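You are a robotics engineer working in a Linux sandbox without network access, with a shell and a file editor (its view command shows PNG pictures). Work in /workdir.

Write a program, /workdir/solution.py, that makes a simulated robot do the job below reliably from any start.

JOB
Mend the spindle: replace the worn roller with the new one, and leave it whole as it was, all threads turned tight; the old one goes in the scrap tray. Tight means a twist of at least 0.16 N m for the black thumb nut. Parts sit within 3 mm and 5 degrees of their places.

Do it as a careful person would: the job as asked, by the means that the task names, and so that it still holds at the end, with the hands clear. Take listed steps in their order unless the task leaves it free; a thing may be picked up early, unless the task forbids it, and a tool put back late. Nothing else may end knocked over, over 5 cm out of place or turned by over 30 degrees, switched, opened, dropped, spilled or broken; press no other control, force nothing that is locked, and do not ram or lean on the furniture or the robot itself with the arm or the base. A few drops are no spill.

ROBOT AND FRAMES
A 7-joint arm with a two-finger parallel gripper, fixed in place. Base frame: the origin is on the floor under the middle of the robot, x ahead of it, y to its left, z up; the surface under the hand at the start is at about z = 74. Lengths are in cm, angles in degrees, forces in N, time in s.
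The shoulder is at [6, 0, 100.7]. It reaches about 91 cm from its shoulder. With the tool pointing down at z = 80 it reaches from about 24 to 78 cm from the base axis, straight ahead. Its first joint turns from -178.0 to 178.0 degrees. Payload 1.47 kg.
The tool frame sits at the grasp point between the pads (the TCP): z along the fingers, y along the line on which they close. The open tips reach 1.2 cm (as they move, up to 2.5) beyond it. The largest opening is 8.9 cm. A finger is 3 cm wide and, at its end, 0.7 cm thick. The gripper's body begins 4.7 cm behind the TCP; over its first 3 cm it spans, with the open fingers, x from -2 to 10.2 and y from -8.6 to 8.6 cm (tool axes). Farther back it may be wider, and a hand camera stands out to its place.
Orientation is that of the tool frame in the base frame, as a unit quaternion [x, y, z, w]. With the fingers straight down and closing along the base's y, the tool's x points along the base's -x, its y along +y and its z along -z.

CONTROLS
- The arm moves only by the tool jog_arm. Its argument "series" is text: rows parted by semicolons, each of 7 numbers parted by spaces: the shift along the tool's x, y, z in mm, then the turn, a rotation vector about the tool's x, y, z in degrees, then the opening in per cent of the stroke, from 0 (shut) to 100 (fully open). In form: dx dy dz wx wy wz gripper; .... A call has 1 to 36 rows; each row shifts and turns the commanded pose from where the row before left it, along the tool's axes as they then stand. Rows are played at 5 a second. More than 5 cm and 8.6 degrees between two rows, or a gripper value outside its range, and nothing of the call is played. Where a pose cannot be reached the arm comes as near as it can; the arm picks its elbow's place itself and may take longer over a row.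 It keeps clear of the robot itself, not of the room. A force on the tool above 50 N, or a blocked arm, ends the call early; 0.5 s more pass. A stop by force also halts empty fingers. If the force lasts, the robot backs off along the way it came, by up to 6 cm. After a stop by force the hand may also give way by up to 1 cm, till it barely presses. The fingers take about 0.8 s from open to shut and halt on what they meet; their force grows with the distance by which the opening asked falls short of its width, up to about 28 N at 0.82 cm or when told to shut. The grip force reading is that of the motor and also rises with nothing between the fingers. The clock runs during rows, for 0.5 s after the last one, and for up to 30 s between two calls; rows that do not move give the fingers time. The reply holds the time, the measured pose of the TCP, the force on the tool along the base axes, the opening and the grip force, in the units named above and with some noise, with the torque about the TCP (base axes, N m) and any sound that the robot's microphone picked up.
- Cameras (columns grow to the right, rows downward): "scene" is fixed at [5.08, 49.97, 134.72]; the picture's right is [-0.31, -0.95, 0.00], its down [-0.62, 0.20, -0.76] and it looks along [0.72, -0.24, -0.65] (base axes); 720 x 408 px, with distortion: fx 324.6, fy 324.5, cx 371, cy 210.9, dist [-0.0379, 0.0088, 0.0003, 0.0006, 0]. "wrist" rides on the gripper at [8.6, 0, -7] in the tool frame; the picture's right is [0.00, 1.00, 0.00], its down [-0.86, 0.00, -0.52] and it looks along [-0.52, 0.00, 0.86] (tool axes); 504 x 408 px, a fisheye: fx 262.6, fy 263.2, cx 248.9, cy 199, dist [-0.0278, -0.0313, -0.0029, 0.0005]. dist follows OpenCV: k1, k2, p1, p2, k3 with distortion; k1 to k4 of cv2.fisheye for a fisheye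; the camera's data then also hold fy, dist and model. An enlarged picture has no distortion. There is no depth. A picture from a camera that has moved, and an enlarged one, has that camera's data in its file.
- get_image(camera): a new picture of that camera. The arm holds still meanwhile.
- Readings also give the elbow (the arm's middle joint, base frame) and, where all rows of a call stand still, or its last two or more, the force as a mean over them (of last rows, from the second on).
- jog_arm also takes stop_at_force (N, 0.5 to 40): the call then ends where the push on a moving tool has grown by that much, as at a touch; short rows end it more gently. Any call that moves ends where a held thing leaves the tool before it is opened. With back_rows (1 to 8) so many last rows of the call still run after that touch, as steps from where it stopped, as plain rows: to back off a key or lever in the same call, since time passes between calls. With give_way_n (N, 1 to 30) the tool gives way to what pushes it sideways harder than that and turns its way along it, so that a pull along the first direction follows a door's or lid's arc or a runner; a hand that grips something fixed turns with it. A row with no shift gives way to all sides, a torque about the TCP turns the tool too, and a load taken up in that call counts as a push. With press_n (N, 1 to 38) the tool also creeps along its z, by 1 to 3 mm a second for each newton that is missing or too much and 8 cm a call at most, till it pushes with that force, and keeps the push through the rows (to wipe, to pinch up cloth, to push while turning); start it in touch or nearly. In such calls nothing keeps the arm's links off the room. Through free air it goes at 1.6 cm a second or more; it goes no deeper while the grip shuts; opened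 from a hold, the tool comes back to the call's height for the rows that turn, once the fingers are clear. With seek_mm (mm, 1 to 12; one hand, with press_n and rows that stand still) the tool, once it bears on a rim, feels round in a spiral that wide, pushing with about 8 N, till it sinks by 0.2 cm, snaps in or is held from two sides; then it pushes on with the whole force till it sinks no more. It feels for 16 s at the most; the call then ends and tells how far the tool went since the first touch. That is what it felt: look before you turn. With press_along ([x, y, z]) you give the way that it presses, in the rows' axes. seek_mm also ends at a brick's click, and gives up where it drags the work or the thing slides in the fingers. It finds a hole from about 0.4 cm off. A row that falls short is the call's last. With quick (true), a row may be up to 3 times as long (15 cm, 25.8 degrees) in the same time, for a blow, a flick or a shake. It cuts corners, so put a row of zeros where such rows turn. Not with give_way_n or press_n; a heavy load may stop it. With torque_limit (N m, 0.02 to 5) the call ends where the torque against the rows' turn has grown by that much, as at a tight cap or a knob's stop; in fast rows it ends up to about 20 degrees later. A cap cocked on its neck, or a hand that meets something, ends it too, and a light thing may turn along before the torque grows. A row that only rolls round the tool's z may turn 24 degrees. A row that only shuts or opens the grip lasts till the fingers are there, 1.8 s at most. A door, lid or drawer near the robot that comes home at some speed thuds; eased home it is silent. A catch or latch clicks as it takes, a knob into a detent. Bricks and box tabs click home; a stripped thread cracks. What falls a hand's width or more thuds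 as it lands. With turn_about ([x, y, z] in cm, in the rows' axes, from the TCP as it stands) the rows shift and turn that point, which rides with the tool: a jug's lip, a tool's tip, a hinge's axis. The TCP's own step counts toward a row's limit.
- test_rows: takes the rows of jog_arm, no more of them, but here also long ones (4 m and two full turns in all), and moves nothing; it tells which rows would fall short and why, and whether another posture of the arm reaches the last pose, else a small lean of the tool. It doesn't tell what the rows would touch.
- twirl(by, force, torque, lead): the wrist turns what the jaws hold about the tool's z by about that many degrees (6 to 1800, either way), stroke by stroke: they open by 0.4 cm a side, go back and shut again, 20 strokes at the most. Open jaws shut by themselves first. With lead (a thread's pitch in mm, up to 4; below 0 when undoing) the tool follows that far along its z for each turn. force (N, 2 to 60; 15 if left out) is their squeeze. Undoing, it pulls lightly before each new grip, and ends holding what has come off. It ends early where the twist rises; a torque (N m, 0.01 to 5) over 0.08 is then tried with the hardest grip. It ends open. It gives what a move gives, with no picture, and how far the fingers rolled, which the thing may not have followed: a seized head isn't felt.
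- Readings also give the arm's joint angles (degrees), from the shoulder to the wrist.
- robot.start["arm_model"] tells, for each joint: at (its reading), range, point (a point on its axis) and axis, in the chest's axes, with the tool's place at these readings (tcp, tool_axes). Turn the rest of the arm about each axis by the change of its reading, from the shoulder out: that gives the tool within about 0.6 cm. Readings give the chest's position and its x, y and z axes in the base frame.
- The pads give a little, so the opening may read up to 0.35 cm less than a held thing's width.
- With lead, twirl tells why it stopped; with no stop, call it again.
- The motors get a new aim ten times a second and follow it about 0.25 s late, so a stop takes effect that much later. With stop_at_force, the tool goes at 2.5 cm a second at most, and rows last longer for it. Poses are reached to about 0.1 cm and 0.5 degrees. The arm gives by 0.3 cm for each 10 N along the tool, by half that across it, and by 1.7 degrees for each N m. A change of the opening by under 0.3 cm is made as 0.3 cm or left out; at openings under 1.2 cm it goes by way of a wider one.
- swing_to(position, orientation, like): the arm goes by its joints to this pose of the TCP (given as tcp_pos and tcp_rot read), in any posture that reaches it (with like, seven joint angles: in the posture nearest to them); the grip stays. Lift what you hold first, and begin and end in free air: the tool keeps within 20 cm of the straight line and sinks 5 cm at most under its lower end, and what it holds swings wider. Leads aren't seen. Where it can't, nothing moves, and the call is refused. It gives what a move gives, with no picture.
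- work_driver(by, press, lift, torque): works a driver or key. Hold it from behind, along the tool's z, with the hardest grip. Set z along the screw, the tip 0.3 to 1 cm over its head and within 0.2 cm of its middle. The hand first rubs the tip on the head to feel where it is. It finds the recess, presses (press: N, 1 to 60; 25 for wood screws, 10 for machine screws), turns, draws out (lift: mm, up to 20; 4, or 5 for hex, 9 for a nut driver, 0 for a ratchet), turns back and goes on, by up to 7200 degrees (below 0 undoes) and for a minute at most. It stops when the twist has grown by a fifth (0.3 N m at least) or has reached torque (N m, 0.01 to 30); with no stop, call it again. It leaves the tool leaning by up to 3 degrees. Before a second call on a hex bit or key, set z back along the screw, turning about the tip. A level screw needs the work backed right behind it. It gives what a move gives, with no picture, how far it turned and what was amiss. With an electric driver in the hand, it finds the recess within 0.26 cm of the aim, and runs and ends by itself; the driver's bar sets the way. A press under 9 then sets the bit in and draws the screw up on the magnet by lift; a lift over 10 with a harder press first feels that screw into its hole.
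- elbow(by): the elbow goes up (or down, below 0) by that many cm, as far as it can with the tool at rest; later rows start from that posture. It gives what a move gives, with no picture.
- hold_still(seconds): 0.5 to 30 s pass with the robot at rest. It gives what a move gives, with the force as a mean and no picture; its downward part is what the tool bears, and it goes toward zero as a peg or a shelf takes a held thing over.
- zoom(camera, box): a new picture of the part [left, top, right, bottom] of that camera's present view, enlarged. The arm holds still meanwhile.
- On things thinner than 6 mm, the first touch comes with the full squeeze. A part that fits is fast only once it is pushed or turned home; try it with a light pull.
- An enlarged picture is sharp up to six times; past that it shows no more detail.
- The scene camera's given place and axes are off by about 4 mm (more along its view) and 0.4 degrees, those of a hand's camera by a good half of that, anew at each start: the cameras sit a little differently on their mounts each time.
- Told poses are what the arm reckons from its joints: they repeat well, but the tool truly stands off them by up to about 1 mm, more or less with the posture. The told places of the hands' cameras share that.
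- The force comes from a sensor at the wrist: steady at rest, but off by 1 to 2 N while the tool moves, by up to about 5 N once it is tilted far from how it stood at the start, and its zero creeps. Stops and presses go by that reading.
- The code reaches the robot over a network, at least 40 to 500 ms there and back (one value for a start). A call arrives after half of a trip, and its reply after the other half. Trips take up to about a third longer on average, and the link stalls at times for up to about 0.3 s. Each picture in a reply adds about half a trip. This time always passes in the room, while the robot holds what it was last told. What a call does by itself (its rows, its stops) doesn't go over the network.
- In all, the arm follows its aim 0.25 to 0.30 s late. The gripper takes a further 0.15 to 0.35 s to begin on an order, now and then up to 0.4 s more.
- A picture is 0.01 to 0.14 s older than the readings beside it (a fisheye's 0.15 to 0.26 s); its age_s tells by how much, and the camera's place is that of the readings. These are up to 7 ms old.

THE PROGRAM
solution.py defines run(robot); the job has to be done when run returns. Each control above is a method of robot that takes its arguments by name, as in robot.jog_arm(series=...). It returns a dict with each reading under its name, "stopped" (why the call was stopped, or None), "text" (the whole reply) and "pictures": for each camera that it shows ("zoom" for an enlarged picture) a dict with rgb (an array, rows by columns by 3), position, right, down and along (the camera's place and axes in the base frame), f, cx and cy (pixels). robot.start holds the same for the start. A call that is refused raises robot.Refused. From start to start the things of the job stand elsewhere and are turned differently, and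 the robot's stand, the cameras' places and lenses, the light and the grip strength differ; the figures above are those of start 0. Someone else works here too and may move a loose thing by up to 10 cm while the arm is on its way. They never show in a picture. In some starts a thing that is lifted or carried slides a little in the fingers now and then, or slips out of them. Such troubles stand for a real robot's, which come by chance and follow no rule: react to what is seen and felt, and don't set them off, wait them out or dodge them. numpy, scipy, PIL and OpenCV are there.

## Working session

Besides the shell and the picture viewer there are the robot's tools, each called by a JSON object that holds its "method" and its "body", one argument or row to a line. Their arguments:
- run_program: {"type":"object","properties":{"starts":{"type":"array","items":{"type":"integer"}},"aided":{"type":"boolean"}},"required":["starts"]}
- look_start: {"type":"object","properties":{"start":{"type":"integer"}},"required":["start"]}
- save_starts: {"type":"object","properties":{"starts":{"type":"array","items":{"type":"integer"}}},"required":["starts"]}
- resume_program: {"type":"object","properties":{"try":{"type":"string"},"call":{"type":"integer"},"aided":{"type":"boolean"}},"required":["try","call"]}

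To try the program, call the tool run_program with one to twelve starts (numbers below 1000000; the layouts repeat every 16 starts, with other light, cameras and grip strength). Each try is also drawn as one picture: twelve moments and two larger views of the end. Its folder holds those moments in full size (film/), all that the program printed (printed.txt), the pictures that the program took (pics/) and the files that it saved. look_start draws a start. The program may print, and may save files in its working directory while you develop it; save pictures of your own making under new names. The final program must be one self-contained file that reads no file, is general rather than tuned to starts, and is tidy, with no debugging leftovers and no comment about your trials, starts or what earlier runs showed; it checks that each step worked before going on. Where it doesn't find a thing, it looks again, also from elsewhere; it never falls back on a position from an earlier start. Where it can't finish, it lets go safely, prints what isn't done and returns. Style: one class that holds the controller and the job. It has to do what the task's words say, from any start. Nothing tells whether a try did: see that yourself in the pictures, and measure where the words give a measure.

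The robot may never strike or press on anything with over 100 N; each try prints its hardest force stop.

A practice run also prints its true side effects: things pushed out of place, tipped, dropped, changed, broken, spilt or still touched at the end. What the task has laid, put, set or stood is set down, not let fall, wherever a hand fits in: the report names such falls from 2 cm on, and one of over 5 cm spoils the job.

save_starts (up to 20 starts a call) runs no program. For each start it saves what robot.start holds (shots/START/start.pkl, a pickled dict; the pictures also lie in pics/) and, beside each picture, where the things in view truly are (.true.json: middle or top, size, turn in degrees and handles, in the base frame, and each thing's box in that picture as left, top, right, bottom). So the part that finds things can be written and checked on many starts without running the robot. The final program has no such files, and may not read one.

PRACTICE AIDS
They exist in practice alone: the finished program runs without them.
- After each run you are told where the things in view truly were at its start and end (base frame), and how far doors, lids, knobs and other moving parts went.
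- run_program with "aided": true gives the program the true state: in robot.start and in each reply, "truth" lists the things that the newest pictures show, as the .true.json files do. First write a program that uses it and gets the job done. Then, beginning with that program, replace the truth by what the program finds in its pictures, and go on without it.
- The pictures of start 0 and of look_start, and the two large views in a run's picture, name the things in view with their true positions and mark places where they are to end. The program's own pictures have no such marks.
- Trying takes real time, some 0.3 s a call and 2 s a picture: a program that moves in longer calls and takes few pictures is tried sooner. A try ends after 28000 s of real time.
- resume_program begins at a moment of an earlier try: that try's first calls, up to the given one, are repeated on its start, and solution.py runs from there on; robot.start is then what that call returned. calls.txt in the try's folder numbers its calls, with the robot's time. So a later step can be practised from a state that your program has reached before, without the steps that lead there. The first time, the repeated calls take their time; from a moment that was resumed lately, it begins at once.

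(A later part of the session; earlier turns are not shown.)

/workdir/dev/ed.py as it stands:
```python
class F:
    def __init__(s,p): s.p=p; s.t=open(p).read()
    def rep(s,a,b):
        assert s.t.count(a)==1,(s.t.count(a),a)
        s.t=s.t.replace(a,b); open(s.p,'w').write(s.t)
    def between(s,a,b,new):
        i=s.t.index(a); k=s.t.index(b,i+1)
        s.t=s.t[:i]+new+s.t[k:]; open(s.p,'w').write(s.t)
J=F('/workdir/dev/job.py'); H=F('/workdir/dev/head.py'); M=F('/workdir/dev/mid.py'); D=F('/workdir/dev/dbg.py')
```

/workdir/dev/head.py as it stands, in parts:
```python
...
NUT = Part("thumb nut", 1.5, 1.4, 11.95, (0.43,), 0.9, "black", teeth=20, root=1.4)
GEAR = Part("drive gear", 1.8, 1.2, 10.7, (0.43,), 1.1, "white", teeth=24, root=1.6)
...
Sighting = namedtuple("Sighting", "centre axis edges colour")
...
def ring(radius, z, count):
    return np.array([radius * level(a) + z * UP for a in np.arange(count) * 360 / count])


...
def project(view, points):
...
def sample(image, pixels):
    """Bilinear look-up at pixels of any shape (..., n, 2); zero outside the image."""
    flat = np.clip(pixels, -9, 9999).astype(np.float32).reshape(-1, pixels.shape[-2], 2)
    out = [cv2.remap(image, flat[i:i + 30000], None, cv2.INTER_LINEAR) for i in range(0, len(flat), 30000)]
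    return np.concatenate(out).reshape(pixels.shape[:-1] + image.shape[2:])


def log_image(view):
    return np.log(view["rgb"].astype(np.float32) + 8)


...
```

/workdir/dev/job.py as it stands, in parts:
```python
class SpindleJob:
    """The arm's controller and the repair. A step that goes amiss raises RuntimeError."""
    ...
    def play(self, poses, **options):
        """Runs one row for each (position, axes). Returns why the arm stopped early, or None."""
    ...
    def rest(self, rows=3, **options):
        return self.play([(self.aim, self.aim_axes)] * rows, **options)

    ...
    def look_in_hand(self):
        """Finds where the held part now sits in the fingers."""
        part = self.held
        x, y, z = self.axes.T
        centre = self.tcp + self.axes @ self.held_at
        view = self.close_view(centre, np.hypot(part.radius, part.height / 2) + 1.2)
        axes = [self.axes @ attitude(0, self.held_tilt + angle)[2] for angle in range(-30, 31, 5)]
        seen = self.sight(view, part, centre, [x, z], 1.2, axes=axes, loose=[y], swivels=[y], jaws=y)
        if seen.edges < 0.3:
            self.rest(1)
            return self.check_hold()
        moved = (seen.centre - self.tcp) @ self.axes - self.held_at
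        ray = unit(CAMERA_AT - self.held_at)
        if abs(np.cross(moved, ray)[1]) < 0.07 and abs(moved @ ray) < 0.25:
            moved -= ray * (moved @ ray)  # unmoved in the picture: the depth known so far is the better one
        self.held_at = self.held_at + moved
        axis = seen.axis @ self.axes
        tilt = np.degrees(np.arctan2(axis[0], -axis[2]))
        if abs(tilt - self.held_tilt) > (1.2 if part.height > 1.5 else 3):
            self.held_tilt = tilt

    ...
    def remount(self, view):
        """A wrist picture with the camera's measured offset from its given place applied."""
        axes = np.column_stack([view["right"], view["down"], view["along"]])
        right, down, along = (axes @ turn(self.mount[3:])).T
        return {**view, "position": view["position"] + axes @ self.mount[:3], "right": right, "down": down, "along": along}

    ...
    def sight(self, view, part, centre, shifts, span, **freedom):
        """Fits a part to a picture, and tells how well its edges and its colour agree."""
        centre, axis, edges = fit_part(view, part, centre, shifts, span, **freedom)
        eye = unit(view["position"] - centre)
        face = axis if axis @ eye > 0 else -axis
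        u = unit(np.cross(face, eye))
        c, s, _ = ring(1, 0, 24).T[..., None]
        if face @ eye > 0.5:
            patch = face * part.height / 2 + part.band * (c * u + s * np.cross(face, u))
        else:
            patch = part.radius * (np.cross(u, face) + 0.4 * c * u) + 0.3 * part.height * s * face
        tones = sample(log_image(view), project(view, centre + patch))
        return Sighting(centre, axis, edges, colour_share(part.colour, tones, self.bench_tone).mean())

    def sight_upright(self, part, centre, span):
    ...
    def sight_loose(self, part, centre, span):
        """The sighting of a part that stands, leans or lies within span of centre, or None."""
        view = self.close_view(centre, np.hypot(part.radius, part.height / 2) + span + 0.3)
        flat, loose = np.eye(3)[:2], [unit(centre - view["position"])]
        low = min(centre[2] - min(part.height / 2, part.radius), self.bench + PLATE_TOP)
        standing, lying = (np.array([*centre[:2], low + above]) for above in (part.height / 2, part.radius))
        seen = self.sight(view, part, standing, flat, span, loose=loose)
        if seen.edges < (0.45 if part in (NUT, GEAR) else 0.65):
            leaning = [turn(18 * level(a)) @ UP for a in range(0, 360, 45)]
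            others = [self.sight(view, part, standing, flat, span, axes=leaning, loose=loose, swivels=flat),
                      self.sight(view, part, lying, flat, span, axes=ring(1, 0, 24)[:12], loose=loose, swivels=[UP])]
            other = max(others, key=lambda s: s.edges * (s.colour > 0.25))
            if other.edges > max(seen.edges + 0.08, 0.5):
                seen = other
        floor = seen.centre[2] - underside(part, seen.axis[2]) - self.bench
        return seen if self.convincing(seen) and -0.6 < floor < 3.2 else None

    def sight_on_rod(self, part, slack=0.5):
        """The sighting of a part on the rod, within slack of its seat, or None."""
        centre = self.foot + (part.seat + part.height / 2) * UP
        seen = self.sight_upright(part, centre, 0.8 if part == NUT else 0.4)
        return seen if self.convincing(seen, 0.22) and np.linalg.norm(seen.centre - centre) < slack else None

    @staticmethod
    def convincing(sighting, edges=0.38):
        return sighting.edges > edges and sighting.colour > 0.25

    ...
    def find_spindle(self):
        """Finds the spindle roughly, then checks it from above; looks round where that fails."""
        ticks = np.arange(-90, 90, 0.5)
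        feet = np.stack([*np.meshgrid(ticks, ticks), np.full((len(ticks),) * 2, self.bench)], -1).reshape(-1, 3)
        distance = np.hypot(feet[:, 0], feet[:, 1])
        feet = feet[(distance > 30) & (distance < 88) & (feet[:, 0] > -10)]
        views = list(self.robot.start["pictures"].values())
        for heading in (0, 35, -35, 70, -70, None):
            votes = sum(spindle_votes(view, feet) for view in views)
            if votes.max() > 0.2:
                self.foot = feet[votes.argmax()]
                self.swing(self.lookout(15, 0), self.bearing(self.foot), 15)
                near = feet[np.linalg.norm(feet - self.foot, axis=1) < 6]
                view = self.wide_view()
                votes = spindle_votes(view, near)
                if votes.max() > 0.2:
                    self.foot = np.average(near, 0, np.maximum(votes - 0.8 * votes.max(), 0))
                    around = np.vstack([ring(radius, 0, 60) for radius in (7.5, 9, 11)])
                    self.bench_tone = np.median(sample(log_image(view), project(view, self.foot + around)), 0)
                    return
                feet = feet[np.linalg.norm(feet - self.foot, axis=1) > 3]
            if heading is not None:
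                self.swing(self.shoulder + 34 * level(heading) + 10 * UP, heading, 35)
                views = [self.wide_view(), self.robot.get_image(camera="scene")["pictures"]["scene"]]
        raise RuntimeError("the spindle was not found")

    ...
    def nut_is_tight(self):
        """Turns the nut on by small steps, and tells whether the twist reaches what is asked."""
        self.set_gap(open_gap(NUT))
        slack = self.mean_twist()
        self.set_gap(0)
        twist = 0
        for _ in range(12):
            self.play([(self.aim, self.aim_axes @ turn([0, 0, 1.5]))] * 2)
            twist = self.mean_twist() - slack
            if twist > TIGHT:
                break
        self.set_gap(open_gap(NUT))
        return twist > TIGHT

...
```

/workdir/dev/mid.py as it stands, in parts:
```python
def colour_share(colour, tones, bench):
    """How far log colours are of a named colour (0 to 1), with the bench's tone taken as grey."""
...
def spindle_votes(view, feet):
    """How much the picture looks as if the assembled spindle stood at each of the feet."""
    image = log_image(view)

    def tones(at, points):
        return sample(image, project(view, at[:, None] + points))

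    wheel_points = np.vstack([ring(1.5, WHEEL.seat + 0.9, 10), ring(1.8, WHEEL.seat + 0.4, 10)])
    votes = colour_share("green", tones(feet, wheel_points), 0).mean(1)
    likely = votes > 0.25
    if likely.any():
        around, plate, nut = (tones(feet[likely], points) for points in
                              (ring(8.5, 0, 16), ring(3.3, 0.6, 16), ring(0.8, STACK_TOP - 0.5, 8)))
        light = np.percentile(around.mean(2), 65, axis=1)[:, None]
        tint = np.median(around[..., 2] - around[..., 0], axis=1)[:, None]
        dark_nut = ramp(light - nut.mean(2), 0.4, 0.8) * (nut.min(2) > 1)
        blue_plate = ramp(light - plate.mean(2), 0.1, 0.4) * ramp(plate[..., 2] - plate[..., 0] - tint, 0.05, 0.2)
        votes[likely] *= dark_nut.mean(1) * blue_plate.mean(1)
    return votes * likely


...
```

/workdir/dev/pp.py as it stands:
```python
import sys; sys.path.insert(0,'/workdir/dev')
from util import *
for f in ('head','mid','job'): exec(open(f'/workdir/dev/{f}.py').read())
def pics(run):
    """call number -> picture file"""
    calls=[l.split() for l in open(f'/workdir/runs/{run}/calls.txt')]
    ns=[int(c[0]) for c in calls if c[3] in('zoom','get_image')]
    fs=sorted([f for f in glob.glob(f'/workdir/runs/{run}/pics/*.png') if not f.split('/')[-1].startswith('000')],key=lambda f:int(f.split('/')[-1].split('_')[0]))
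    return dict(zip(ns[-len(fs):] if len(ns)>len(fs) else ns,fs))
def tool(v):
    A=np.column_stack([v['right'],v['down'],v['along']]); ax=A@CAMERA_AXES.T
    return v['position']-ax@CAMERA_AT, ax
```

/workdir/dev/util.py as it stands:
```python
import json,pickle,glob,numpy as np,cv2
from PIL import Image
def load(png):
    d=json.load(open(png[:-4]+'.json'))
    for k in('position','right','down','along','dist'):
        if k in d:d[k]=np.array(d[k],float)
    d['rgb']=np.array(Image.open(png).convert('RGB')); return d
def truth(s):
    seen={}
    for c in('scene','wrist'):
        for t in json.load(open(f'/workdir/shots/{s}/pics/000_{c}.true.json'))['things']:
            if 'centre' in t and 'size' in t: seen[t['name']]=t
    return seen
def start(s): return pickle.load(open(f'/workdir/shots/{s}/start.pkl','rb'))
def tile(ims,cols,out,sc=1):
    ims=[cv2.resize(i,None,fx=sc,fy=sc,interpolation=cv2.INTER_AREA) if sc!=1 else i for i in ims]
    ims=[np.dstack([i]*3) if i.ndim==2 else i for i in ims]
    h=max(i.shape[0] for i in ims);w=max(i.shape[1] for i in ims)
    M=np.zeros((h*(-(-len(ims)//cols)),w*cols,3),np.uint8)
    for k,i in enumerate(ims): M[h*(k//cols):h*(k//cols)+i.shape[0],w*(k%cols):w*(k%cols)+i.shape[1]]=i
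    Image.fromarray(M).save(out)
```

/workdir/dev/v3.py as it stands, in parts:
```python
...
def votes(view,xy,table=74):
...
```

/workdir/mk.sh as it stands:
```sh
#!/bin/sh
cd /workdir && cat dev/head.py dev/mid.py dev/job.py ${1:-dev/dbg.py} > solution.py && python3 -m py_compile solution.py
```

```bash
cd /workdir && cat > /tmp/e.py <<'E'
import sys; sys.path.insert(0,'/workdir/dev')
from ed import *
J.rep('''        if face @ eye > 0.5:
            patch = face * part.height / 2 + part.band * (c * u + s * np.cross(face, u))
        else:
            patch = part.radius * (np.cross(u, face) + 0.4 * c * u) + 0.3 * part.height * s * face
        tones = sample(log_image(view), project(view, centre + patch))
        return Sighting(centre, axis, edges, colour_share(part.colour, tones, self.bench_tone).mean())
''','''        patches = np.array([face * part.height / 2 + part.band * (c * u + s * np.cross(face, u)),
                            part.radius * (np.cross(u, face) + 0.4 * c * u) + 0.3 * part.height * s * face])
        tones = sample(log_image(view), project(view, centre + patches[[face @ eye > 0.4, face @ eye < 0.92]]))
        return Sighting(centre, axis, edges, colour_share(part.colour, tones, self.bench_tone).mean(1).max())
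''')
J.rep("if seen.edges < (0.45 if part in (NUT, GEAR) else 0.65):","if seen.edges < 0.7:")
J.rep("self.convincing(seen, 0.22)","self.convincing(seen, 0.35)")
J.rep("def convincing(sighting, edges=0.38):","def convincing(sighting, edges=0.48):")
J.rep('''        if seen.edges < 0.3:
            self.rest(1)''','''        if seen.edges < 0.4:
            self.rest(1)''')
J.rep('''        if seen.edges < 0.3:
            raise RuntimeError("the thumb nut was not''','''        if seen.edges < 0.4:
            raise RuntimeError("the thumb nut was not''')
J.rep('''            if votes.max() > 0.2:
                self.foot = feet[votes.argmax()]''','''            if votes.max() > 0.15:
                self.foot = feet[votes.argmax()]''')
J.rep('''                if votes.max() > 0.2:
                    self.foot = np.average''','''                if votes.max() > 0.06:
                    self.foot = np.average''')
M.rep("likely = votes > 0.25","likely = votes > 0.15")
J.rep("for _ in range(12):\n            self.play([(self.aim, self.aim_axes @ turn","for _ in range(28):\n            self.play([(self.aim, self.aim_axes @ turn")
E
python3 /tmp/e.py && ./mk.sh && cat > /tmp/sv2.py <<'E'
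import sys; sys.path.insert(0,'/workdir/dev')
from pp import *
ticks = np.arange(-90, 90, 0.5)
feet = np.stack([*np.meshgrid(ticks, ticks), np.full((len(ticks),) * 2, 74.)], -1).reshape(-1, 3)
d = np.hypot(feet[:, 0], feet[:, 1]); feet = feet[(d > 30) & (d < 88) & (feet[:, 0] > -10)]
for s in range(32):
    st=start(s); T=truth(s); k=[n for n in T if 'nut' in n or 'wheel' in n]
    c=np.array(T[k[0]]['centre'][:2]) if k else np.zeros(2)
    vs=[spindle_votes(v,feet) for v in st['pictures'].values()]; v=sum(vs); dd=np.linalg.norm(feet[:,:2]-c,axis=1)
    print(s, c, 'true %.2f'%v[dd<3].max() if k else '', [round(x[dd<3].max(),2) for x in vs] if k else '', 'miss %.1f'%dd[v.argmax()], 'false %.2f'%v[dd>6].max())
E
python3 /tmp/sv2.py | sed 's/np.float64//g'
```

```text
0 [56.6  7.1] true 1.08 [np.float32(0.59), np.float32(0.58)] miss 0.1 false 0.01
1 [63.6 21.2] true 0.56 [np.float32(0.46), np.float32(0.19)] miss 1.1 false 0.00
2 [67.2 10.6] true 0.99 [np.float32(0.5), np.float32(0.67)] miss 0.2 false 0.08
3 [ 65. -35.] true 1.24 [np.float32(0.65), np.float32(0.59)] miss 0.5 false 0.02
4 [74.2  3.5] true 0.58 [np.float32(0.58), np.float32(0.0)] miss 0.5 false 0.03
5 [67.2 17.7] true 1.12 [np.float32(0.66), np.float32(0.64)] miss 0.3 false 0.01
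6 [70.7 14.1] true 1.26 [np.float32(0.63), np.float32(0.65)] miss 0.2 false 0.02
7 [55. 40.] true 1.12 [np.float32(0.68), np.float32(0.59)] miss 1.4 false 0.00
8 [67.2 -3.5] true 0.44 [np.float32(0.44), np.float32(0.0)] miss 1.4 false 0.00
9 [56.6 14.1] true 1.07 [np.float32(0.64), np.float32(0.65)] miss 0.8 false 0.01
10 [60.1 10.6] true 0.79 [np.float32(0.48), np.float32(0.45)] miss 0.4 false 0.06
11 [74.2 10.6] true 0.60 [np.float32(0.6), np.float32(0.0)] miss 2.1 false 0.00
12 [67.2 10.6] true 0.81 [np.float32(0.72), np.float32(0.15)] miss 0.4 false 0.02
13 [60.1 10.6] true 0.93 [np.float32(0.67), np.float32(0.54)] miss 1.3 false 0.00
14 [74.2 10.6] true 1.08 [np.float32(0.64), np.float32(0.62)] miss 0.4 false 0.02
15 [70.7  7.1] true 1.17 [np.float32(0.55), np.float32(0.62)] miss 0.6 false 0.00
16 [56.6  7.1] true 0.85 [np.float32(0.62), np.float32(0.3)] miss 0.7 false 0.02
17 [63.6 21.2] true 0.99 [np.float32(0.61), np.float32(0.39)] miss 0.7 false 0.04
18 [67.2 10.6] true 0.91 [np.float32(0.5), np.float32(0.63)] miss 0.3 false 0.03
19 [ 65. -35.] true 0.75 [np.float32(0.61), np.float32(0.62)] miss 0.0 false 0.05
20 [74.2  3.5] true 0.95 [np.float32(0.45), np.float32(0.65)] miss 0.3 false 0.00
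21 [67.2 17.7] true 0.93 [np.float32(0.69), np.float32(0.65)] miss 1.3 false 0.00
22 [70.7 14.1] true 1.18 [np.float32(0.77), np.float32(0.65)] miss 0.2 false 0.00
23 [55. 40.] true 1.25 [np.float32(0.62), np.float32(0.67)] miss 0.0 false 0.00
24 [67.2 -3.5] true 1.05 [np.float32(0.65), np.float32(0.41)] miss 0.6 false 0.00
25 [56.6 14.1] true 0.74 [np.float32(0.69), np.float32(0.52)] miss 0.1 false 0.03
26 [60.1 10.6] true 0.52 [np.float32(0.52), np.float32(0.0)] miss 0.6 false 0.03
27 [74.2 10.6] true 1.21 [np.float32(0.63), np.float32(0.58)] miss 0.2 false 0.00
28 [67.2 10.6] true 1.12 [np.float32(0.61), np.float32(0.57)] miss 0.2 false 0.01
29 [60.1 10.6] true 0.88 [np.float32(0.59), np.float32(0.48)] miss 0.6 false 0.01
30 [74.2 10.6] true 0.45 [np.float32(0.45), np.float32(0.0)] miss 1.5 false 0.03
31 [70.7  7.1] true 0.89 [np.float32(0.42), np.float32(0.54)] miss 0.2 false 0.00
```

{"method": "run_program", "body": {
  "starts": [16,20,23,25,26,27,28,29,30,31]
}}

```text
start 16: the program ran to its end; ended at 1033 s after 341 calls; force stops 0; side effects: none; picture: runs/017_start16/film.png
truly, at the start (base frame, cm): new roller middle [47.3, 0.4, 75.4], turned -5.0 degrees; green guide wheel middle [56.6, 7.1, 80.1], turned -45.0 degrees; brass sleeve middle [56.6, 7.1, 81.5], turned -45.0 degrees; ball bearing middle [56.6, 7.1, 82.9], turned -45.0 degrees; orange collar middle [56.6, 7.1, 84.1], turned -45.0 degrees; white drive gear middle [56.6, 7.1, 85.3], turned -45.0 degrees; black thumb nut middle [56.6, 7.1, 86.7], turned -45.0 degrees; worn roller middle [56.6, 7.1, 78.2], turned -45.0 degrees; scrap tray top [38.5, 6.7, 74.4], turned -45.0 degrees; door lever middle [53.8, 62.5, 102.1], turned to -0.0 degrees (shut 0.0, open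 40.0)
truly, at the end (base frame, cm): new roller middle [56.5, 7.1, 78.2], turned 32.0 degrees; green guide wheel middle [56.5, 7.1, 80.1], turned -45.0 degrees; brass sleeve middle [56.6, 7.1, 81.5], turned -45.0 degrees; white drive gear middle [56.6, 7.1, 85.3], turned -45.0 degrees; black thumb nut middle [56.6, 7.1, 86.7], turned -100.0 degrees; worn roller middle [38.4, 6.7, 75.8], turned -80.0 degrees; scrap tray top [38.6, 6.7, 74.4], turned -45.0 degrees; scrap tray middle [38.6, 6.7, 75.2], turned -45.0 degrees; feed spindle leaflet middle [69.8, 20.4, 87.3], turned -42.0 degrees
truly, parts that move: door lever turns from 0 (shut) to 40 (open) degrees: -0 at the start, -0 to -0 on the way, -0 at the end; teal box inner wall turns from 90 (shut) to 0 (open) degrees: 0 at the start, 0 to 0 on the way, 0 at the end
The spindle is mended.

start 20: the program ran to its end; ended at 875 s after 319 calls; force stops 0; side effects: none; picture: runs/017_start20/film.png
truly, at the start (base frame, cm): new roller middle [74.2, 12.6, 75.4], turned -22.0 degrees; green guide wheel middle [74.2, 3.5, 80.1], turned -45.0 degrees; white drive gear middle [74.2, 3.5, 85.3], turned -45.0 degrees; black thumb nut middle [74.2, 3.5, 86.7], turned -45.0 degrees; worn roller middle [74.2, 3.5, 78.2], turned -45.0 degrees; scrap tray top [76.4, -14.1, 74.4], turned -106.0 degrees
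truly, at the end (base frame, cm): new roller middle [74.2, 3.6, 78.2], turned 1.0 degrees; green guide wheel middle [74.3, 3.5, 80.1], turned -45.0 degrees; white drive gear middle [74.3, 3.5, 85.3], turned -21.0 degrees; black thumb nut middle [74.2, 3.5, 86.7], turned -29.0 degrees; worn roller middle [76.4, -14.0, 75.8], turned -59.0 degrees; scrap tray top [76.5, -14.1, 74.4], turned -106.0 degrees; scrap tray middle [76.5, -14.1, 75.2], turned -106.0 degrees; feed spindle leaflet middle [93.3, 15.3, 87.3], turned -43.0 degrees
truly, parts that move: teal box inner wall turns from 90 (shut) to 0 (open) degrees: 0 at the start, 0 to 0 on the way, 0 at the end; door lever turns from 0 (shut) to 40 (open) degrees: -0 at the start, -0 to -0 on the way, -0 at the end; teal box wall top turns from 90 (shut) to 0 (open) degrees: -0 at the start, -0 to -0 on the way, -0 at the end
Trying again: the drive gear is no longer where it was.
The spindle is mended.

start 23: the program ran to its end; ended at 978 s after 324 calls; force stops 0; side effects: none; picture: runs/017_start23/film.png
truly, at the start (base frame, cm): new roller middle [59.5, 23.3, 75.4], turned -30.0 degrees; green guide wheel middle [55.0, 40.0, 80.1], turned -90.0 degrees; brass sleeve middle [55.0, 40.0, 81.5], turned -90.0 degrees; ball bearing middle [55.0, 40.0, 82.9], turned -90.0 degrees; orange collar middle [55.0, 40.0, 84.1], turned -90.0 degrees; white drive gear middle [55.0, 40.0, 85.3], turned -90.0 degrees; black thumb nut middle [55.0, 40.0, 86.7], turned -90.0 degrees; worn roller middle [55.0, 40.0, 78.2], turned -90.0 degrees; scrap tray top [42.0, 52.5, 74.4], turned -90.0 degrees; teal box wall top middle [50.0, -5.8, 74.1], turned to -0.0 degrees (shut 90.0, open 0.0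); teal box front wall middle [50.0, -8.4, 74.1], turned to -0.0 degrees (shut 90.0, open 0.0); teal box inner wall middle [50.0, -3.2, 74.1], turned to 0.0 degrees (shut 90.0, open 0.0); teal box right front ear middle [39.1, -8.1, 74.1], turned to -0.0 degrees (shut 90.0, open 0.0); yellow roll middle [50.0, 7.0, 75.1], turned -90.0 degrees; hello stamp middle [41.0, 7.5, 75.0], turned -90.0 degrees; teal box middle [50.0, -18.8, 74.1], turned -180.0 degrees
truly, at the end (base frame, cm): new roller middle [55.0, 40.0, 78.2], turned -14.0 degrees; green guide wheel middle [55.0, 40.0, 80.1], turned -91.0 degrees; brass sleeve middle [55.0, 40.0, 81.5], turned -91.0 degrees; ball bearing middle [55.0, 40.0, 82.9], turned -91.0 degrees; orange collar middle [55.0, 40.1, 84.1], turned -91.0 degrees; white drive gear middle [55.0, 40.1, 85.3], turned -139.0 degrees; black thumb nut middle [55.0, 40.0, 86.7], turned -91.0 degrees; worn roller middle [41.9, 52.8, 75.8], turned -44.0 degrees; scrap tray top [42.0, 52.5, 74.4], turned -90.0 degrees; ink cube middle [41.0, 15.5, 74.9], turned -90.0 degrees; ribbon middle [50.0, 15.5, 74.9], turned -90.0 degrees; hello stamp middle [41.0, 7.5, 75.0], turned -90.0 degrees; yellow roll middle [50.0, 7.0, 75.1], turned -90.0 degrees; scrap tray middle [42.0, 52.5, 75.2], turned -90.0 degrees; sticker pack middle [60.0, 11.0, 74.8], turned -90.0 degrees; feed spindle leaflet middle [76.2, 40.0, 87.3], turned -92.0 degrees
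truly, parts that move: teal box wall top turns from 90 (shut) to 0 (open) degrees: -0 at the start, -0 to -0 on the way, -0 at the end; teal box front wall turns from 90 (shut) to 0 (open) degrees: -0 at the start, -0 to -0 on the way, -0 at the end; teal box inner wall turns from 90 (shut) to 0 (open) degrees: 0 at the start, 0 to 0 on the way, 0 at the end; teal box right front ear turns from 90 (shut) to 0 (open) degrees: -0 at the start, -0 to -0 on the way, -0 at the end
Trying again: the drive gear is no longer where it was.
The spindle is mended.

start 25: the program ran to its end; ended at 901 s after 366 calls; force stops 0; side effects: none; picture: runs/017_start25/film.png
truly, at the start (base frame, cm): new roller middle [46.2, 5.2, 75.4], turned 93.0 degrees; green guide wheel middle [56.6, 14.1, 80.1], turned -45.0 degrees; brass sleeve middle [56.6, 14.1, 81.5], turned -45.0 degrees; white drive gear middle [56.6, 14.1, 85.3], turned -45.0 degrees; black thumb nut middle [56.6, 14.1, 86.7], turned -45.0 degrees; worn roller middle [56.6, 14.1, 78.2], turned -45.0 degrees; scrap tray top [38.5, 13.8, 74.4], turned -45.0 degrees; scrap tray middle [38.5, 13.8, 75.2], turned -45.0 degrees; feed spindle leaflet middle [70.1, 25.1, 87.3], turned -44.0 degrees
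truly, at the end (base frame, cm): new roller middle [56.5, 14.1, 78.2], turned 131.0 degrees; green guide wheel middle [56.6, 14.2, 80.1], turned -45.0 degrees; brass sleeve middle [56.6, 14.2, 81.5], turned -49.0 degrees; white drive gear middle [56.6, 14.2, 85.3], turned -45.0 degrees; black thumb nut middle [56.6, 14.1, 86.7], turned -73.0 degrees; worn roller middle [38.5, 13.9, 75.8], turned -99.0 degrees; scrap tray top [38.5, 13.8, 74.4], turned -45.0 degrees; scrap tray middle [38.5, 13.8, 75.2], turned -45.0 degrees; feed spindle leaflet middle [70.1, 25.1, 87.3], turned -44.0 degrees; ink cube middle [64.0, -13.1, 74.9], turned -45.0 degrees
truly, parts that move: teal box inner wall turns from 90 (shut) to 0 (open) degrees: 0 at the start, 0 to 0 on the way, 0 at the end
The spindle is mended.

start 26: the program ran to its end; ended at 834 s after 311 calls; force stops 0; side effects: none; picture: runs/017_start26/film.png
truly, at the start (base frame, cm): new roller middle [53.4, 20.9, 75.4], turned 41.0 degrees; green guide wheel middle [60.1, 10.6, 80.1], turned -45.0 degrees; white drive gear middle [60.1, 10.6, 85.3], turned -45.0 degrees; black thumb nut middle [60.1, 10.6, 86.7], turned -45.0 degrees; worn roller middle [60.1, 10.6, 78.2], turned -45.0 degrees; scrap tray top [59.1, 0.4, 74.4], turned -107.0 degrees; door lever middle [57.3, 66.0, 102.1], turned to -0.0 degrees (shut 0.0, open 40.0)
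truly, at the end (base frame, cm): new roller middle [60.1, 10.6, 78.2], turned 28.0 degrees; green guide wheel middle [60.1, 10.6, 80.1], turned -45.0 degrees; white drive gear middle [60.1, 10.6, 85.3], turned -46.0 degrees; black thumb nut middle [60.1, 10.6, 86.7], turned -57.0 degrees; worn roller middle [59.2, 0.3, 75.8], turned -56.0 degrees; scrap tray top [59.1, 0.4, 74.4], turned -107.0 degrees; scrap tray middle [59.1, 0.4, 75.2], turned -107.0 degrees; feed spindle leaflet middle [76.3, 23.4, 87.3], turned -44.0 degrees
truly, parts that move: door lever turns from 0 (shut) to 40 (open) degrees: -0 at the start, -0 to -0 on the way, -0 at the end; teal box inner wall turns from 90 (shut) to 0 (open) degrees: 0 at the start, 0 to 0 on the way, 0 at the end; teal box wall top turns from 90 (shut) to 0 (open) degrees: -0 at the start, -0 to -0 on the way, -0 at the end
The spindle is mended.

start 27: the program ran to its end; ended at 931 s after 370 calls; force stops 0; side effects: none; picture: runs/017_start27/film.png
truly, at the start (base frame, cm): new roller middle [59.5, 21.3, 75.4], turned 11.0 degrees; green guide wheel middle [74.2, 10.6, 80.1], turned -45.0 degrees; brass sleeve middle [74.2, 10.6, 81.5], turned -45.0 degrees; ball bearing middle [74.2, 10.6, 82.9], turned -45.0 degrees; orange collar middle [74.2, 10.6, 84.1], turned -45.0 degrees; white drive gear middle [74.2, 10.6, 85.3], turned -45.0 degrees; black thumb nut middle [74.2, 10.6, 86.7], turned -45.0 degrees; worn roller middle [74.2, 10.6, 78.2], turned -45.0 degrees; scrap tray top [56.2, 10.3, 74.4], turned -45.0 degrees; scrap tray middle [56.2, 10.3, 75.2], turned -45.0 degrees
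truly, at the end (base frame, cm): new roller middle [74.2, 10.7, 78.2], turned 73.0 degrees; green guide wheel middle [74.3, 10.6, 80.1], turned -45.0 degrees; brass sleeve middle [74.3, 10.6, 81.5], turned -45.0 degrees; ball bearing middle [74.3, 10.6, 82.9], turned -45.0 degrees; orange collar middle [74.3, 10.6, 84.1], turned -46.0 degrees; white drive gear middle [74.3, 10.6, 85.3], turned -46.0 degrees; black thumb nut middle [74.2, 10.6, 86.7], turned -43.0 degrees; worn roller middle [56.2, 10.4, 75.8], turned -87.0 degrees; scrap tray top [56.3, 10.3, 74.4], turned -45.0 degrees; scrap tray middle [56.3, 10.3, 75.2], turned -45.0 degrees; feed spindle leaflet middle [86.9, 21.9, 87.3], turned -50.0 degrees
The spindle is mended.

start 28: the program ran to its end; ended at 881 s after 311 calls; force stops 0; side effects: none; picture: runs/017_start28/film.png
truly, at the start (base frame, cm): new roller middle [71.0, 1.8, 75.4], turned -33.0 degrees; green guide wheel middle [67.2, 10.6, 80.1], turned -45.0 degrees; brass sleeve middle [67.2, 10.6, 81.5], turned -45.0 degrees; ball bearing middle [67.2, 10.6, 82.9], turned -45.0 degrees; orange collar middle [67.2, 10.6, 84.1], turned -45.0 degrees; white drive gear middle [67.2, 10.6, 85.3], turned -45.0 degrees; black thumb nut middle [67.2, 10.6, 86.7], turned -45.0 degrees; worn roller middle [67.2, 10.6, 78.2], turned -45.0 degrees; scrap tray top [49.1, 10.3, 74.4], turned -45.0 degrees
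truly, at the end (base frame, cm): new roller middle [67.1, 10.6, 78.2], turned -85.0 degrees; green guide wheel middle [67.2, 10.6, 80.1], turned -45.0 degrees; brass sleeve middle [67.2, 10.6, 81.5], turned -45.0 degrees; ball bearing middle [67.2, 10.6, 82.9], turned -46.0 degrees; orange collar middle [67.2, 10.6, 84.1], turned -45.0 degrees; white drive gear middle [67.2, 10.6, 85.3], turned -46.0 degrees; black thumb nut middle [67.2, 10.6, 86.7], turned -86.0 degrees; worn roller middle [49.2, 10.4, 75.8], turned -87.0 degrees; scrap tray top [49.2, 10.3, 74.4], turned -45.0 degrees; scrap tray middle [49.2, 10.3, 75.2], turned -45.0 degrees; feed spindle leaflet middle [84.8, 22.9, 87.3], turned -49.0 degrees
The spindle is mended.

start 29: the program ran to its end; ended at 594 s after 160 calls; force stops 0; side effects: none; picture: runs/017_start29/film.png
truly, at the start (base frame, cm): new roller middle [68.1, -2.6, 75.4], turned -134.0 degrees; green guide wheel middle [60.1, 10.6, 80.1], turned -45.0 degrees; white drive gear middle [60.1, 10.6, 85.3], turned -45.0 degrees; black thumb nut middle [60.1, 10.6, 86.7], turned -45.0 degrees; worn roller middle [60.1, 10.6, 78.2], turned -45.0 degrees; scrap tray top [42.1, 10.3, 74.4], turned -45.0 degrees; scrap tray middle [42.1, 10.3, 75.2], turned -45.0 degrees
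truly, at the end (base frame, cm): new roller middle [68.1, -2.6, 75.4], turned -134.0 degrees; green guide wheel middle [60.1, 10.6, 80.1], turned -45.0 degrees; white drive gear middle [60.1, 10.6, 85.3], turned -45.0 degrees; black thumb nut middle [59.2, 0.3, 74.7], turned 44.0 degrees; worn roller middle [60.1, 10.6, 78.2], turned -45.0 degrees; scrap tray top [42.1, 10.3, 74.4], turned -45.0 degrees; scrap tray middle [42.1, 10.3, 75.2], turned -45.0 degrees; feed spindle leaflet middle [76.6, 25.0, 87.3], turned -41.0 degrees
truly, parts that move: teal box inner wall turns from 90 (shut) to 0 (open) degrees: 0 at the start, 0 to 0 on the way, 0 at the end; teal box wall top turns from 90 (shut) to 0 (open) degrees: -0 at the start, -0 to -0 on the way, -0 at the end; teal box left front ear turns from 90 (shut) to 0 (open) degrees: -0 at the start, -0 to -0 on the way, -0 at the end; teal box right front ear turns from 90 (shut) to 0 (open) degrees: -0 at the start, -0 to -0 on the way, -0 at the end; teal box front wall turns from 90 (shut) to 0 (open) degrees: -0 at the start, -0 to -0 on the way, -0 at the end
Trying again: the thumb nut is not in the fingers.
Trying again: the thumb nut is no longer where it was.
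Trying again: the thumb nut is no longer where it was.
Trying again: the thumb nut is no longer where it was.
Trying again: the thumb nut is no longer where it was.
Trying again: the thumb nut is no longer where it was.
Trying again: the thumb nut is no longer where it was.
Stopped: the thumb nut is no longer where it was. Not done: take off the thumb nut, take off the drive gear, take off the collar, take off the ball bearing, take off the brass sleeve, take off the guide wheel, scrap the worn roller, put on the new roller, put on the guide wheel, put on the brass sleeve, put on the ball bearing, put on the collar, put on the drive gear, tighten the thumb nut, check the scrap tray.

start 30: the program ran to its end; ended at 894 s after 364 calls; force stops 0; side effects: none; picture: runs/017_start30/film.png
truly, at the start (base frame, cm): new roller middle [60.2, 14.1, 75.4], turned -152.0 degrees; green guide wheel middle [74.2, 10.6, 80.1], turned -45.0 degrees; brass sleeve middle [74.2, 10.6, 81.5], turned -45.0 degrees; ball bearing middle [74.2, 10.6, 82.9], turned -45.0 degrees; orange collar middle [74.2, 10.6, 84.1], turned -45.0 degrees; white drive gear middle [74.2, 10.6, 85.3], turned -45.0 degrees; black thumb nut middle [74.2, 10.6, 86.7], turned -45.0 degrees; worn roller middle [74.2, 10.6, 78.2], turned -45.0 degrees; scrap tray top [72.1, -2.6, 74.4], turned 165.0 degrees; door lever middle [71.5, 66.0, 102.1], turned to -0.0 degrees (shut 0.0, open 40.0)
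truly, at the end (base frame, cm): new roller middle [74.3, 10.6, 78.2], turned -128.0 degrees; green guide wheel middle [74.3, 10.6, 80.1], turned -46.0 degrees; brass sleeve middle [74.3, 10.6, 81.5], turned -45.0 degrees; ball bearing middle [74.3, 10.6, 82.9], turned -45.0 degrees; orange collar middle [74.3, 10.6, 84.1], turned -45.0 degrees; white drive gear middle [74.2, 10.6, 85.3], turned -29.0 degrees; black thumb nut middle [74.2, 10.6, 86.7], turned -44.0 degrees; worn roller middle [72.1, -2.5, 75.8], turned -56.0 degrees; scrap tray top [72.1, -2.6, 74.4], turned 165.0 degrees; scrap tray middle [72.1, -2.6, 75.2], turned 165.0 degrees; feed spindle leaflet middle [91.3, 23.9, 87.3], turned -48.0 degrees
truly, parts that move: door lever turns from 0 (shut) to 40 (open) degrees: -0 at the start, -0 to -0 on the way, -0 at the end
The spindle is mended.

start 31: the program ran to its end; ended at 981 s after 351 calls; force stops 0; side effects: none; picture: runs/017_start31/film.png
truly, at the start (base frame, cm): new roller middle [58.0, -9.7, 75.4], turned -70.0 degrees; green guide wheel middle [70.7, 7.1, 80.1], turned -45.0 degrees; white drive gear middle [70.7, 7.1, 85.3], turned -45.0 degrees; black thumb nut middle [70.7, 7.1, 86.7], turned -45.0 degrees; worn roller middle [70.7, 7.1, 78.2], turned -45.0 degrees; scrap tray top [60.5, 5.4, 74.4], turned -168.0 degrees; scrap tray middle [60.5, 5.4, 75.2], turned -168.0 degrees
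truly, at the end (base frame, cm): new roller middle [70.7, 7.0, 78.2], turned 51.0 degrees; green guide wheel middle [70.8, 7.1, 80.1], turned 135.0 degrees; white drive gear middle [70.8, 7.1, 85.3], turned -45.0 degrees; black thumb nut middle [70.7, 7.1, 86.7], turned -43.0 degrees; worn roller middle [60.4, 5.4, 75.8], turned -31.0 degrees; scrap tray top [60.4, 5.4, 74.4], turned -168.0 degrees; scrap tray middle [60.4, 5.4, 75.2], turned -168.0 degrees
truly, parts that move: teal box inner wall turns from 90 (shut) to 0 (open) degrees: 0 at the start, 0 to 0 on the way, 0 at the end; door lever turns from 0 (shut) to 40 (open) degrees: -0 at the start, -0 to -0 on the way, -0 at the end
The spindle is mended.
```

```bash
cd /workdir && sed -n 10,60p runs/017_start29/log.txt | cut -c1-170; for s in 20 23; do grep -B6 -A8 TROUBLE runs/017_start$s/log.txt | cut -c1-170; done
```

```text
[21] t51 STEP look_over_bench
  [30] t70 sight new roller c[68.12 -2.63 75.38] d[ 0.04 -0.23  0.02] ax[0. 0. 1.] e0.88 col1.00
[30] t70 STEP strip thumb nut
  [33] t76 sight thumb nut c[60.06 10.61 86.6 ] d[-0.02  0.01 -0.01] ax[0. 0. 1.] e0.85 col1.00
  twirl {'by': -720, 'lead': -1.25} [60.1  10.6  88.92] twist 0.0 gap 4.5
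  [36] t203 STOP it has come off its thread and is still held [60.07 10.61 89.72] F [0.2, -0.3, -0.4] gap 3.01 
  twirl {'by': -720, 'lead': -1.25} [60.07 10.61 89.72] twist -0.01 gap 3.01
  room 2.2 at [60.07  0.61 76.69] roll -60 tilt 0
  [44] t223 STOP stopped in row 8: the held thing left the tool; the commande [59.61  0.67 92.17] F [0.2, 0.1, -0.2] gap 0.0 
[46] t226 TROUBLE the thumb nut is not in the fingers [59.61  0.64 92.17]
[46] t226 STEP strip thumb nut
  [54] t242 sight thumb nut c[59.19  0.37 74.63] d[ 0.11 -0.73 -0.03] ax[0. 0. 1.] e0.75 col0.22
  [56] t247 sight thumb nut c[65.21 25.03 74.59] d[ 1.14 -0.57 -0.07] ax[0. 0. 1.] e0.23 col0.23
  [56] t247 sight thumb nut c[65.62 26.26 74.63] d[ 1.54  0.66 -0.03] ax[-0.   -0.33  0.94] e0.37 col0.00
  [56] t247 sight thumb nut c[64.97 24.27 75.44] d[ 0.89 -1.33 -0.02] ax[0.54 0.84 0.  ] e0.44 col0.27
  [58] t254 sight thumb nut c[33.51 16.94 75.02] d[-1.07  1.34  0.36] ax[0. 0. 1.] e0.23 col0.65
  [58] t254 sight thumb nut c[34.16 16.28 74.66] d[-0.42  0.68  0.  ] ax[ 0.32 -0.03  0.95] e0.27 col0.32
  [58] t254 sight thumb nut c[33.93 16.27 75.41] d[-0.65  0.67 -0.05] ax[-0.69  0.72  0.  ] e0.53 col0.55
  room 0.1 at [33.31 16.9  76.82] roll -78 tilt 55
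  room 0.1 at [33.35 16.87 77.02] roll -78 tilt 42
  room 0.1 at [33.93 16.27 76.66] roll -76 tilt 0
  room 0.1 at [33.32 16.9  77.06] roll -78 tilt 25
  [60] t266 sight thumb nut c[32.54 15.25 75.25] d[-1.39 -1.01 -0.01] ax[0. 0. 1.] e0.27 col0.07
  [60] t266 sight thumb nut c[32.34 15.34 75.22] d[-1.59 -0.92 -0.04] ax[ 0.31 -0.15  0.94] e0.33 col0.06
  [60] t266 sight thumb nut c[34.85 17.67 74.61] d[ 0.92  1.41 -1.45] ax[-0.69  0.72  0.  ] e0.59 col0.04
[60] t266 TROUBLE the thumb nut is no longer where it was [33.28 16.89 82.73]
[60] t266 STEP strip thumb nut
  [69] t289 sight thumb nut c[59.2   0.36 74.64] d[ 0.12 -0.74 -0.02] ax[0. 0. 1.] e0.75 col0.10
  [71] t294 sight thumb nut c[80.24 12.95 74.63] d[ 1.66 -1.65 -0.03] ax[0. 0. 1.] e0.25 col0.67
  [71] t294 sight thumb nut c[80.27 13.14 74.63] d[ 1.69 -1.46 -0.03] ax[-0.01 -0.33  0.94] e0.35 col0.75
  [71] t294 sight thumb nut c[77.38 13.27 75.19] d[-1.2  -1.33 -0.27] ax[0.65 0.76 0.  ] e0.58 col0.66
  room 0.1 at [76.8  12.6  76.82] roll 39 tilt 55
  room 0.0 at [76.83 12.64 77.02] roll 39 tilt 42
  room 0.1 at [76.81 12.61 77.06] roll 39 tilt 25
  [73] t302 sight thumb nut c[78.63 13.02 75.41] d[ 1.25 -0.26  0.22] ax[0. 0. 1.] e0.24 col0.83
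  [73] t302 sight thumb nut c[78.75 12.73 75.08] d[ 1.37 -0.54 -0.12] ax[-0.1   0.2   0.97] e0.34 col0.75
  [73] t302 sight thumb nut c[78.52 12.53 75.75] d[ 1.14 -0.74 -0.24] ax[0.69 0.73 0.  ] e0.39 col0.89
[73] t302 TROUBLE the thumb nut is no longer where it was [76.8  12.55 83.03]
[73] t302 STEP strip thumb nut
  [82] t325 sight thumb nut c[59.16  0.36 74.73] d[ 0.08 -0.74  0.07] ax[0. 0. 1.] e0.77 col0.01
  [84] t330 sight thumb nut c[65.22 24.98 74.68] d[ 1.14 -0.62  0.02] ax[0. 0. 1.] e0.23 col0.28
  [84] t330 sight thumb nut c[65.64 26.22 74.59] d[ 1.56  0.62 -0.07] ax[-0.01 -0.32  0.95] e0.37 col0.00
  [84] t330 sight thumb nut c[65.   24.23 75.34] d[ 0.93 -1.37 -0.12] ax[0.54 0.84 0.  ] e0.45 col0.39
  [86] t339 sight thumb nut c[ 71.83 -20.85  74.76] d[ 1.25 -1.45  0.1 ] ax[0. 0. 1.] e0.30 col0.00
  [86] t339 sight thumb nut c[ 72.06 -20.91  74.55] d[ 1.48 -1.51 -0.11] ax[-0.26  0.05  0.97] e0.28 col0.00
  [86] t339 sight thumb nut c[ 71.79 -20.9   75.69] d[ 1.21 -1.5   0.23] ax[-0.7   0.71  0.  ] e0.44 col0.00
  [88] t348 sight thumb nut c[33.45 16.91 74.69] d[-1.13  1.32  0.03] ax[0. 0. 1.] e0.23 col0.79
  [88] t348 sight thumb nut c[33.15 16.89 74.66] d[-1.43  1.29  0.  ] ax[0.02 0.32 0.95] e0.28 col0.83
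  [88] t348 sight thumb nut c[33.95 16.28 75.51] d[-0.63  0.68  0.05] ax[-0.7   0.72  0.  ] e0.51 col0.79
  room 0.1 at [33.33 16.91 76.82] roll -77 tilt 55
  room 0.1 at [33.36 16.87 77.02] roll -77 tilt 42
  [245] t636 sight collar c[74.29  3.59 84.12] d[ 0.   -0.03 -0.1 ] ax[0. 0. 1.] e0.72 col1.00
[245] t636 STEP put_on drive gear
  room 2.5 at [64.34  3.6  76.77] roll 30 tilt 0
  [248] t642 sight drive gear c[62.82  5.14 74.63] d[-1.52  1.54 -0.07] ax[0. 0. 1.] e0.09 col1.00
  [248] t642 sight drive gear c[62.95  5.03 74.67] d[-1.4   1.43 -0.03] ax[-0.21  0.21  0.95] e0.11 col1.00
  [248] t642 sight drive gear c[64.64  4.78 75.82] d[ 0.3   1.17 -0.08] ax[-0.43  0.9   0.  ] e0.12 col1.00
[248] t642 TROUBLE the drive gear is no longer where it was [64.34  3.59 82.78]
[248] t642 STEP put_on drive gear
  [257] t662 sight drive gear c[62.3  10.84 74.76] d[ 0.02 -0.28  0.04] ax[0. 0. 1.] e0.83 col1.00
  room 2.5 at [62.3  10.84 76.77] roll 0 tilt 0
  [259] t666 sight drive gear c[62.33 10.82 74.71] d[ 0.02 -0.02 -0.05] ax[0. 0. 1.] e0.84 col1.00
  [262] t670 sight drive gear c[62.3  10.8  74.66] d[-0.03 -0.02 -0.04] ax[0. 0. 1.] e0.82 col0.99
  [268] t682 sight drive gear c[74.25  3.56 89.86] d[ 0.05 -0.   -0.  ] ax[-0.01 -0.    1.  ] e0.68 col1.00
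  held [0.   0.   2.13] 0
  slide_on height 10.64 seat 10.7 F [-1.1  0.2  5.3] miss [-0.05 -0.02  0.05]
[247] t716 STEP put_on drive gear
  room 2.5 at [45.09 40.14 76.83] roll 0 tilt 0
  [250] t722 sight drive gear c[45.07 40.15 74.75] d[-0.02  0.01 -0.01] ax[0. 0. 1.] e0.83 col1.00
  [253] t727 sight drive gear c[44.73 40.25 74.41] d[-0.34  0.1  -0.34] ax[0. 0. 1.] e0.12 col1.00
  [253] t727 sight drive gear c[44.29 40.22 74.72] d[-0.78  0.07 -0.03] ax[ 0.3  -0.    0.95] e0.18 col1.00
  [253] t727 sight drive gear c[46.07 38.98 75.66] d[ 1.   -1.17 -0.29] ax[-0.88  0.48  0.  ] e0.24 col0.97
[253] t727 TROUBLE the drive gear is no longer where it was [45.09 40.15 76.78]
[253] t727 STEP put_on drive gear
  [262] t747 sight drive gear c[45.2  45.22 74.91] d[ 0.21 -0.41  0.13] ax[0. 0. 1.] e0.80 col1.00
  room 1.4 at [45.2  45.22 76.83] roll 45 tilt 0
  [264] t753 sight drive gear c[45.17 45.26 74.81] d[-0.03  0.05 -0.1 ] ax[0. 0. 1.] e0.83 col1.00
  [267] t758 sight drive gear c[45.13 45.24 74.76] d[-0.04 -0.02 -0.04] ax[0. 0. 1.] e0.83 col1.00
  [273] t771 sight drive gear c[55.03 40.14 89.81] d[ 0.03  0.01 -0.02] ax[-0.   -0.01  1.  ] e0.74 col1.00
  held [0.01 0.02 2.09] 0
  slide_on height 10.68 seat 10.7 F [-1.2 -1.5  5.1] miss [ 0.02 -0.   -0.07]
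```

```bash
cd /workdir && python3 - <<'E'
import sys; sys.path.insert(0,'/workdir/dev')
from pp import *
p=pics('017_start29')
tile([load(p[n])['rgb'] for n in (53,57,68,70,59,51)],3,'/tmp/b.png',0.8)
import pickle,gzip
st=pickle.load(gzip.open('runs/017_start29/state_46.gz')); print(np.exp(st['bench_tone'])-8)
for n in (53,68,81):
    v=load(p[n]); c=np.array([59.19,0.37,74.65]); s=SpindleJob.__new__(SpindleJob); s.mount=st['mount']; v=s.remount(v)
    t=sample(log_image(v),project(v,c+ring(0.9,0.7,12)[None]))[0]; b=sample(log_image(v),project(v,c+ring(2.8,-0.7,12)[None]))[0]
    print(np.round(np.median(t-st['bench_tone'],0),2), np.round(np.median(b-st['bench_tone'],0),2))
E
```

```text
[168.48349 155.90846 142.53577]
[-0.65 -0.67 -0.67] [0.02 0.02 0.03]
[-0.62 -0.63 -0.63] [0.06 0.06 0.07]
[-0.57 -0.59 -0.59] [0.09 0.1  0.11]
```

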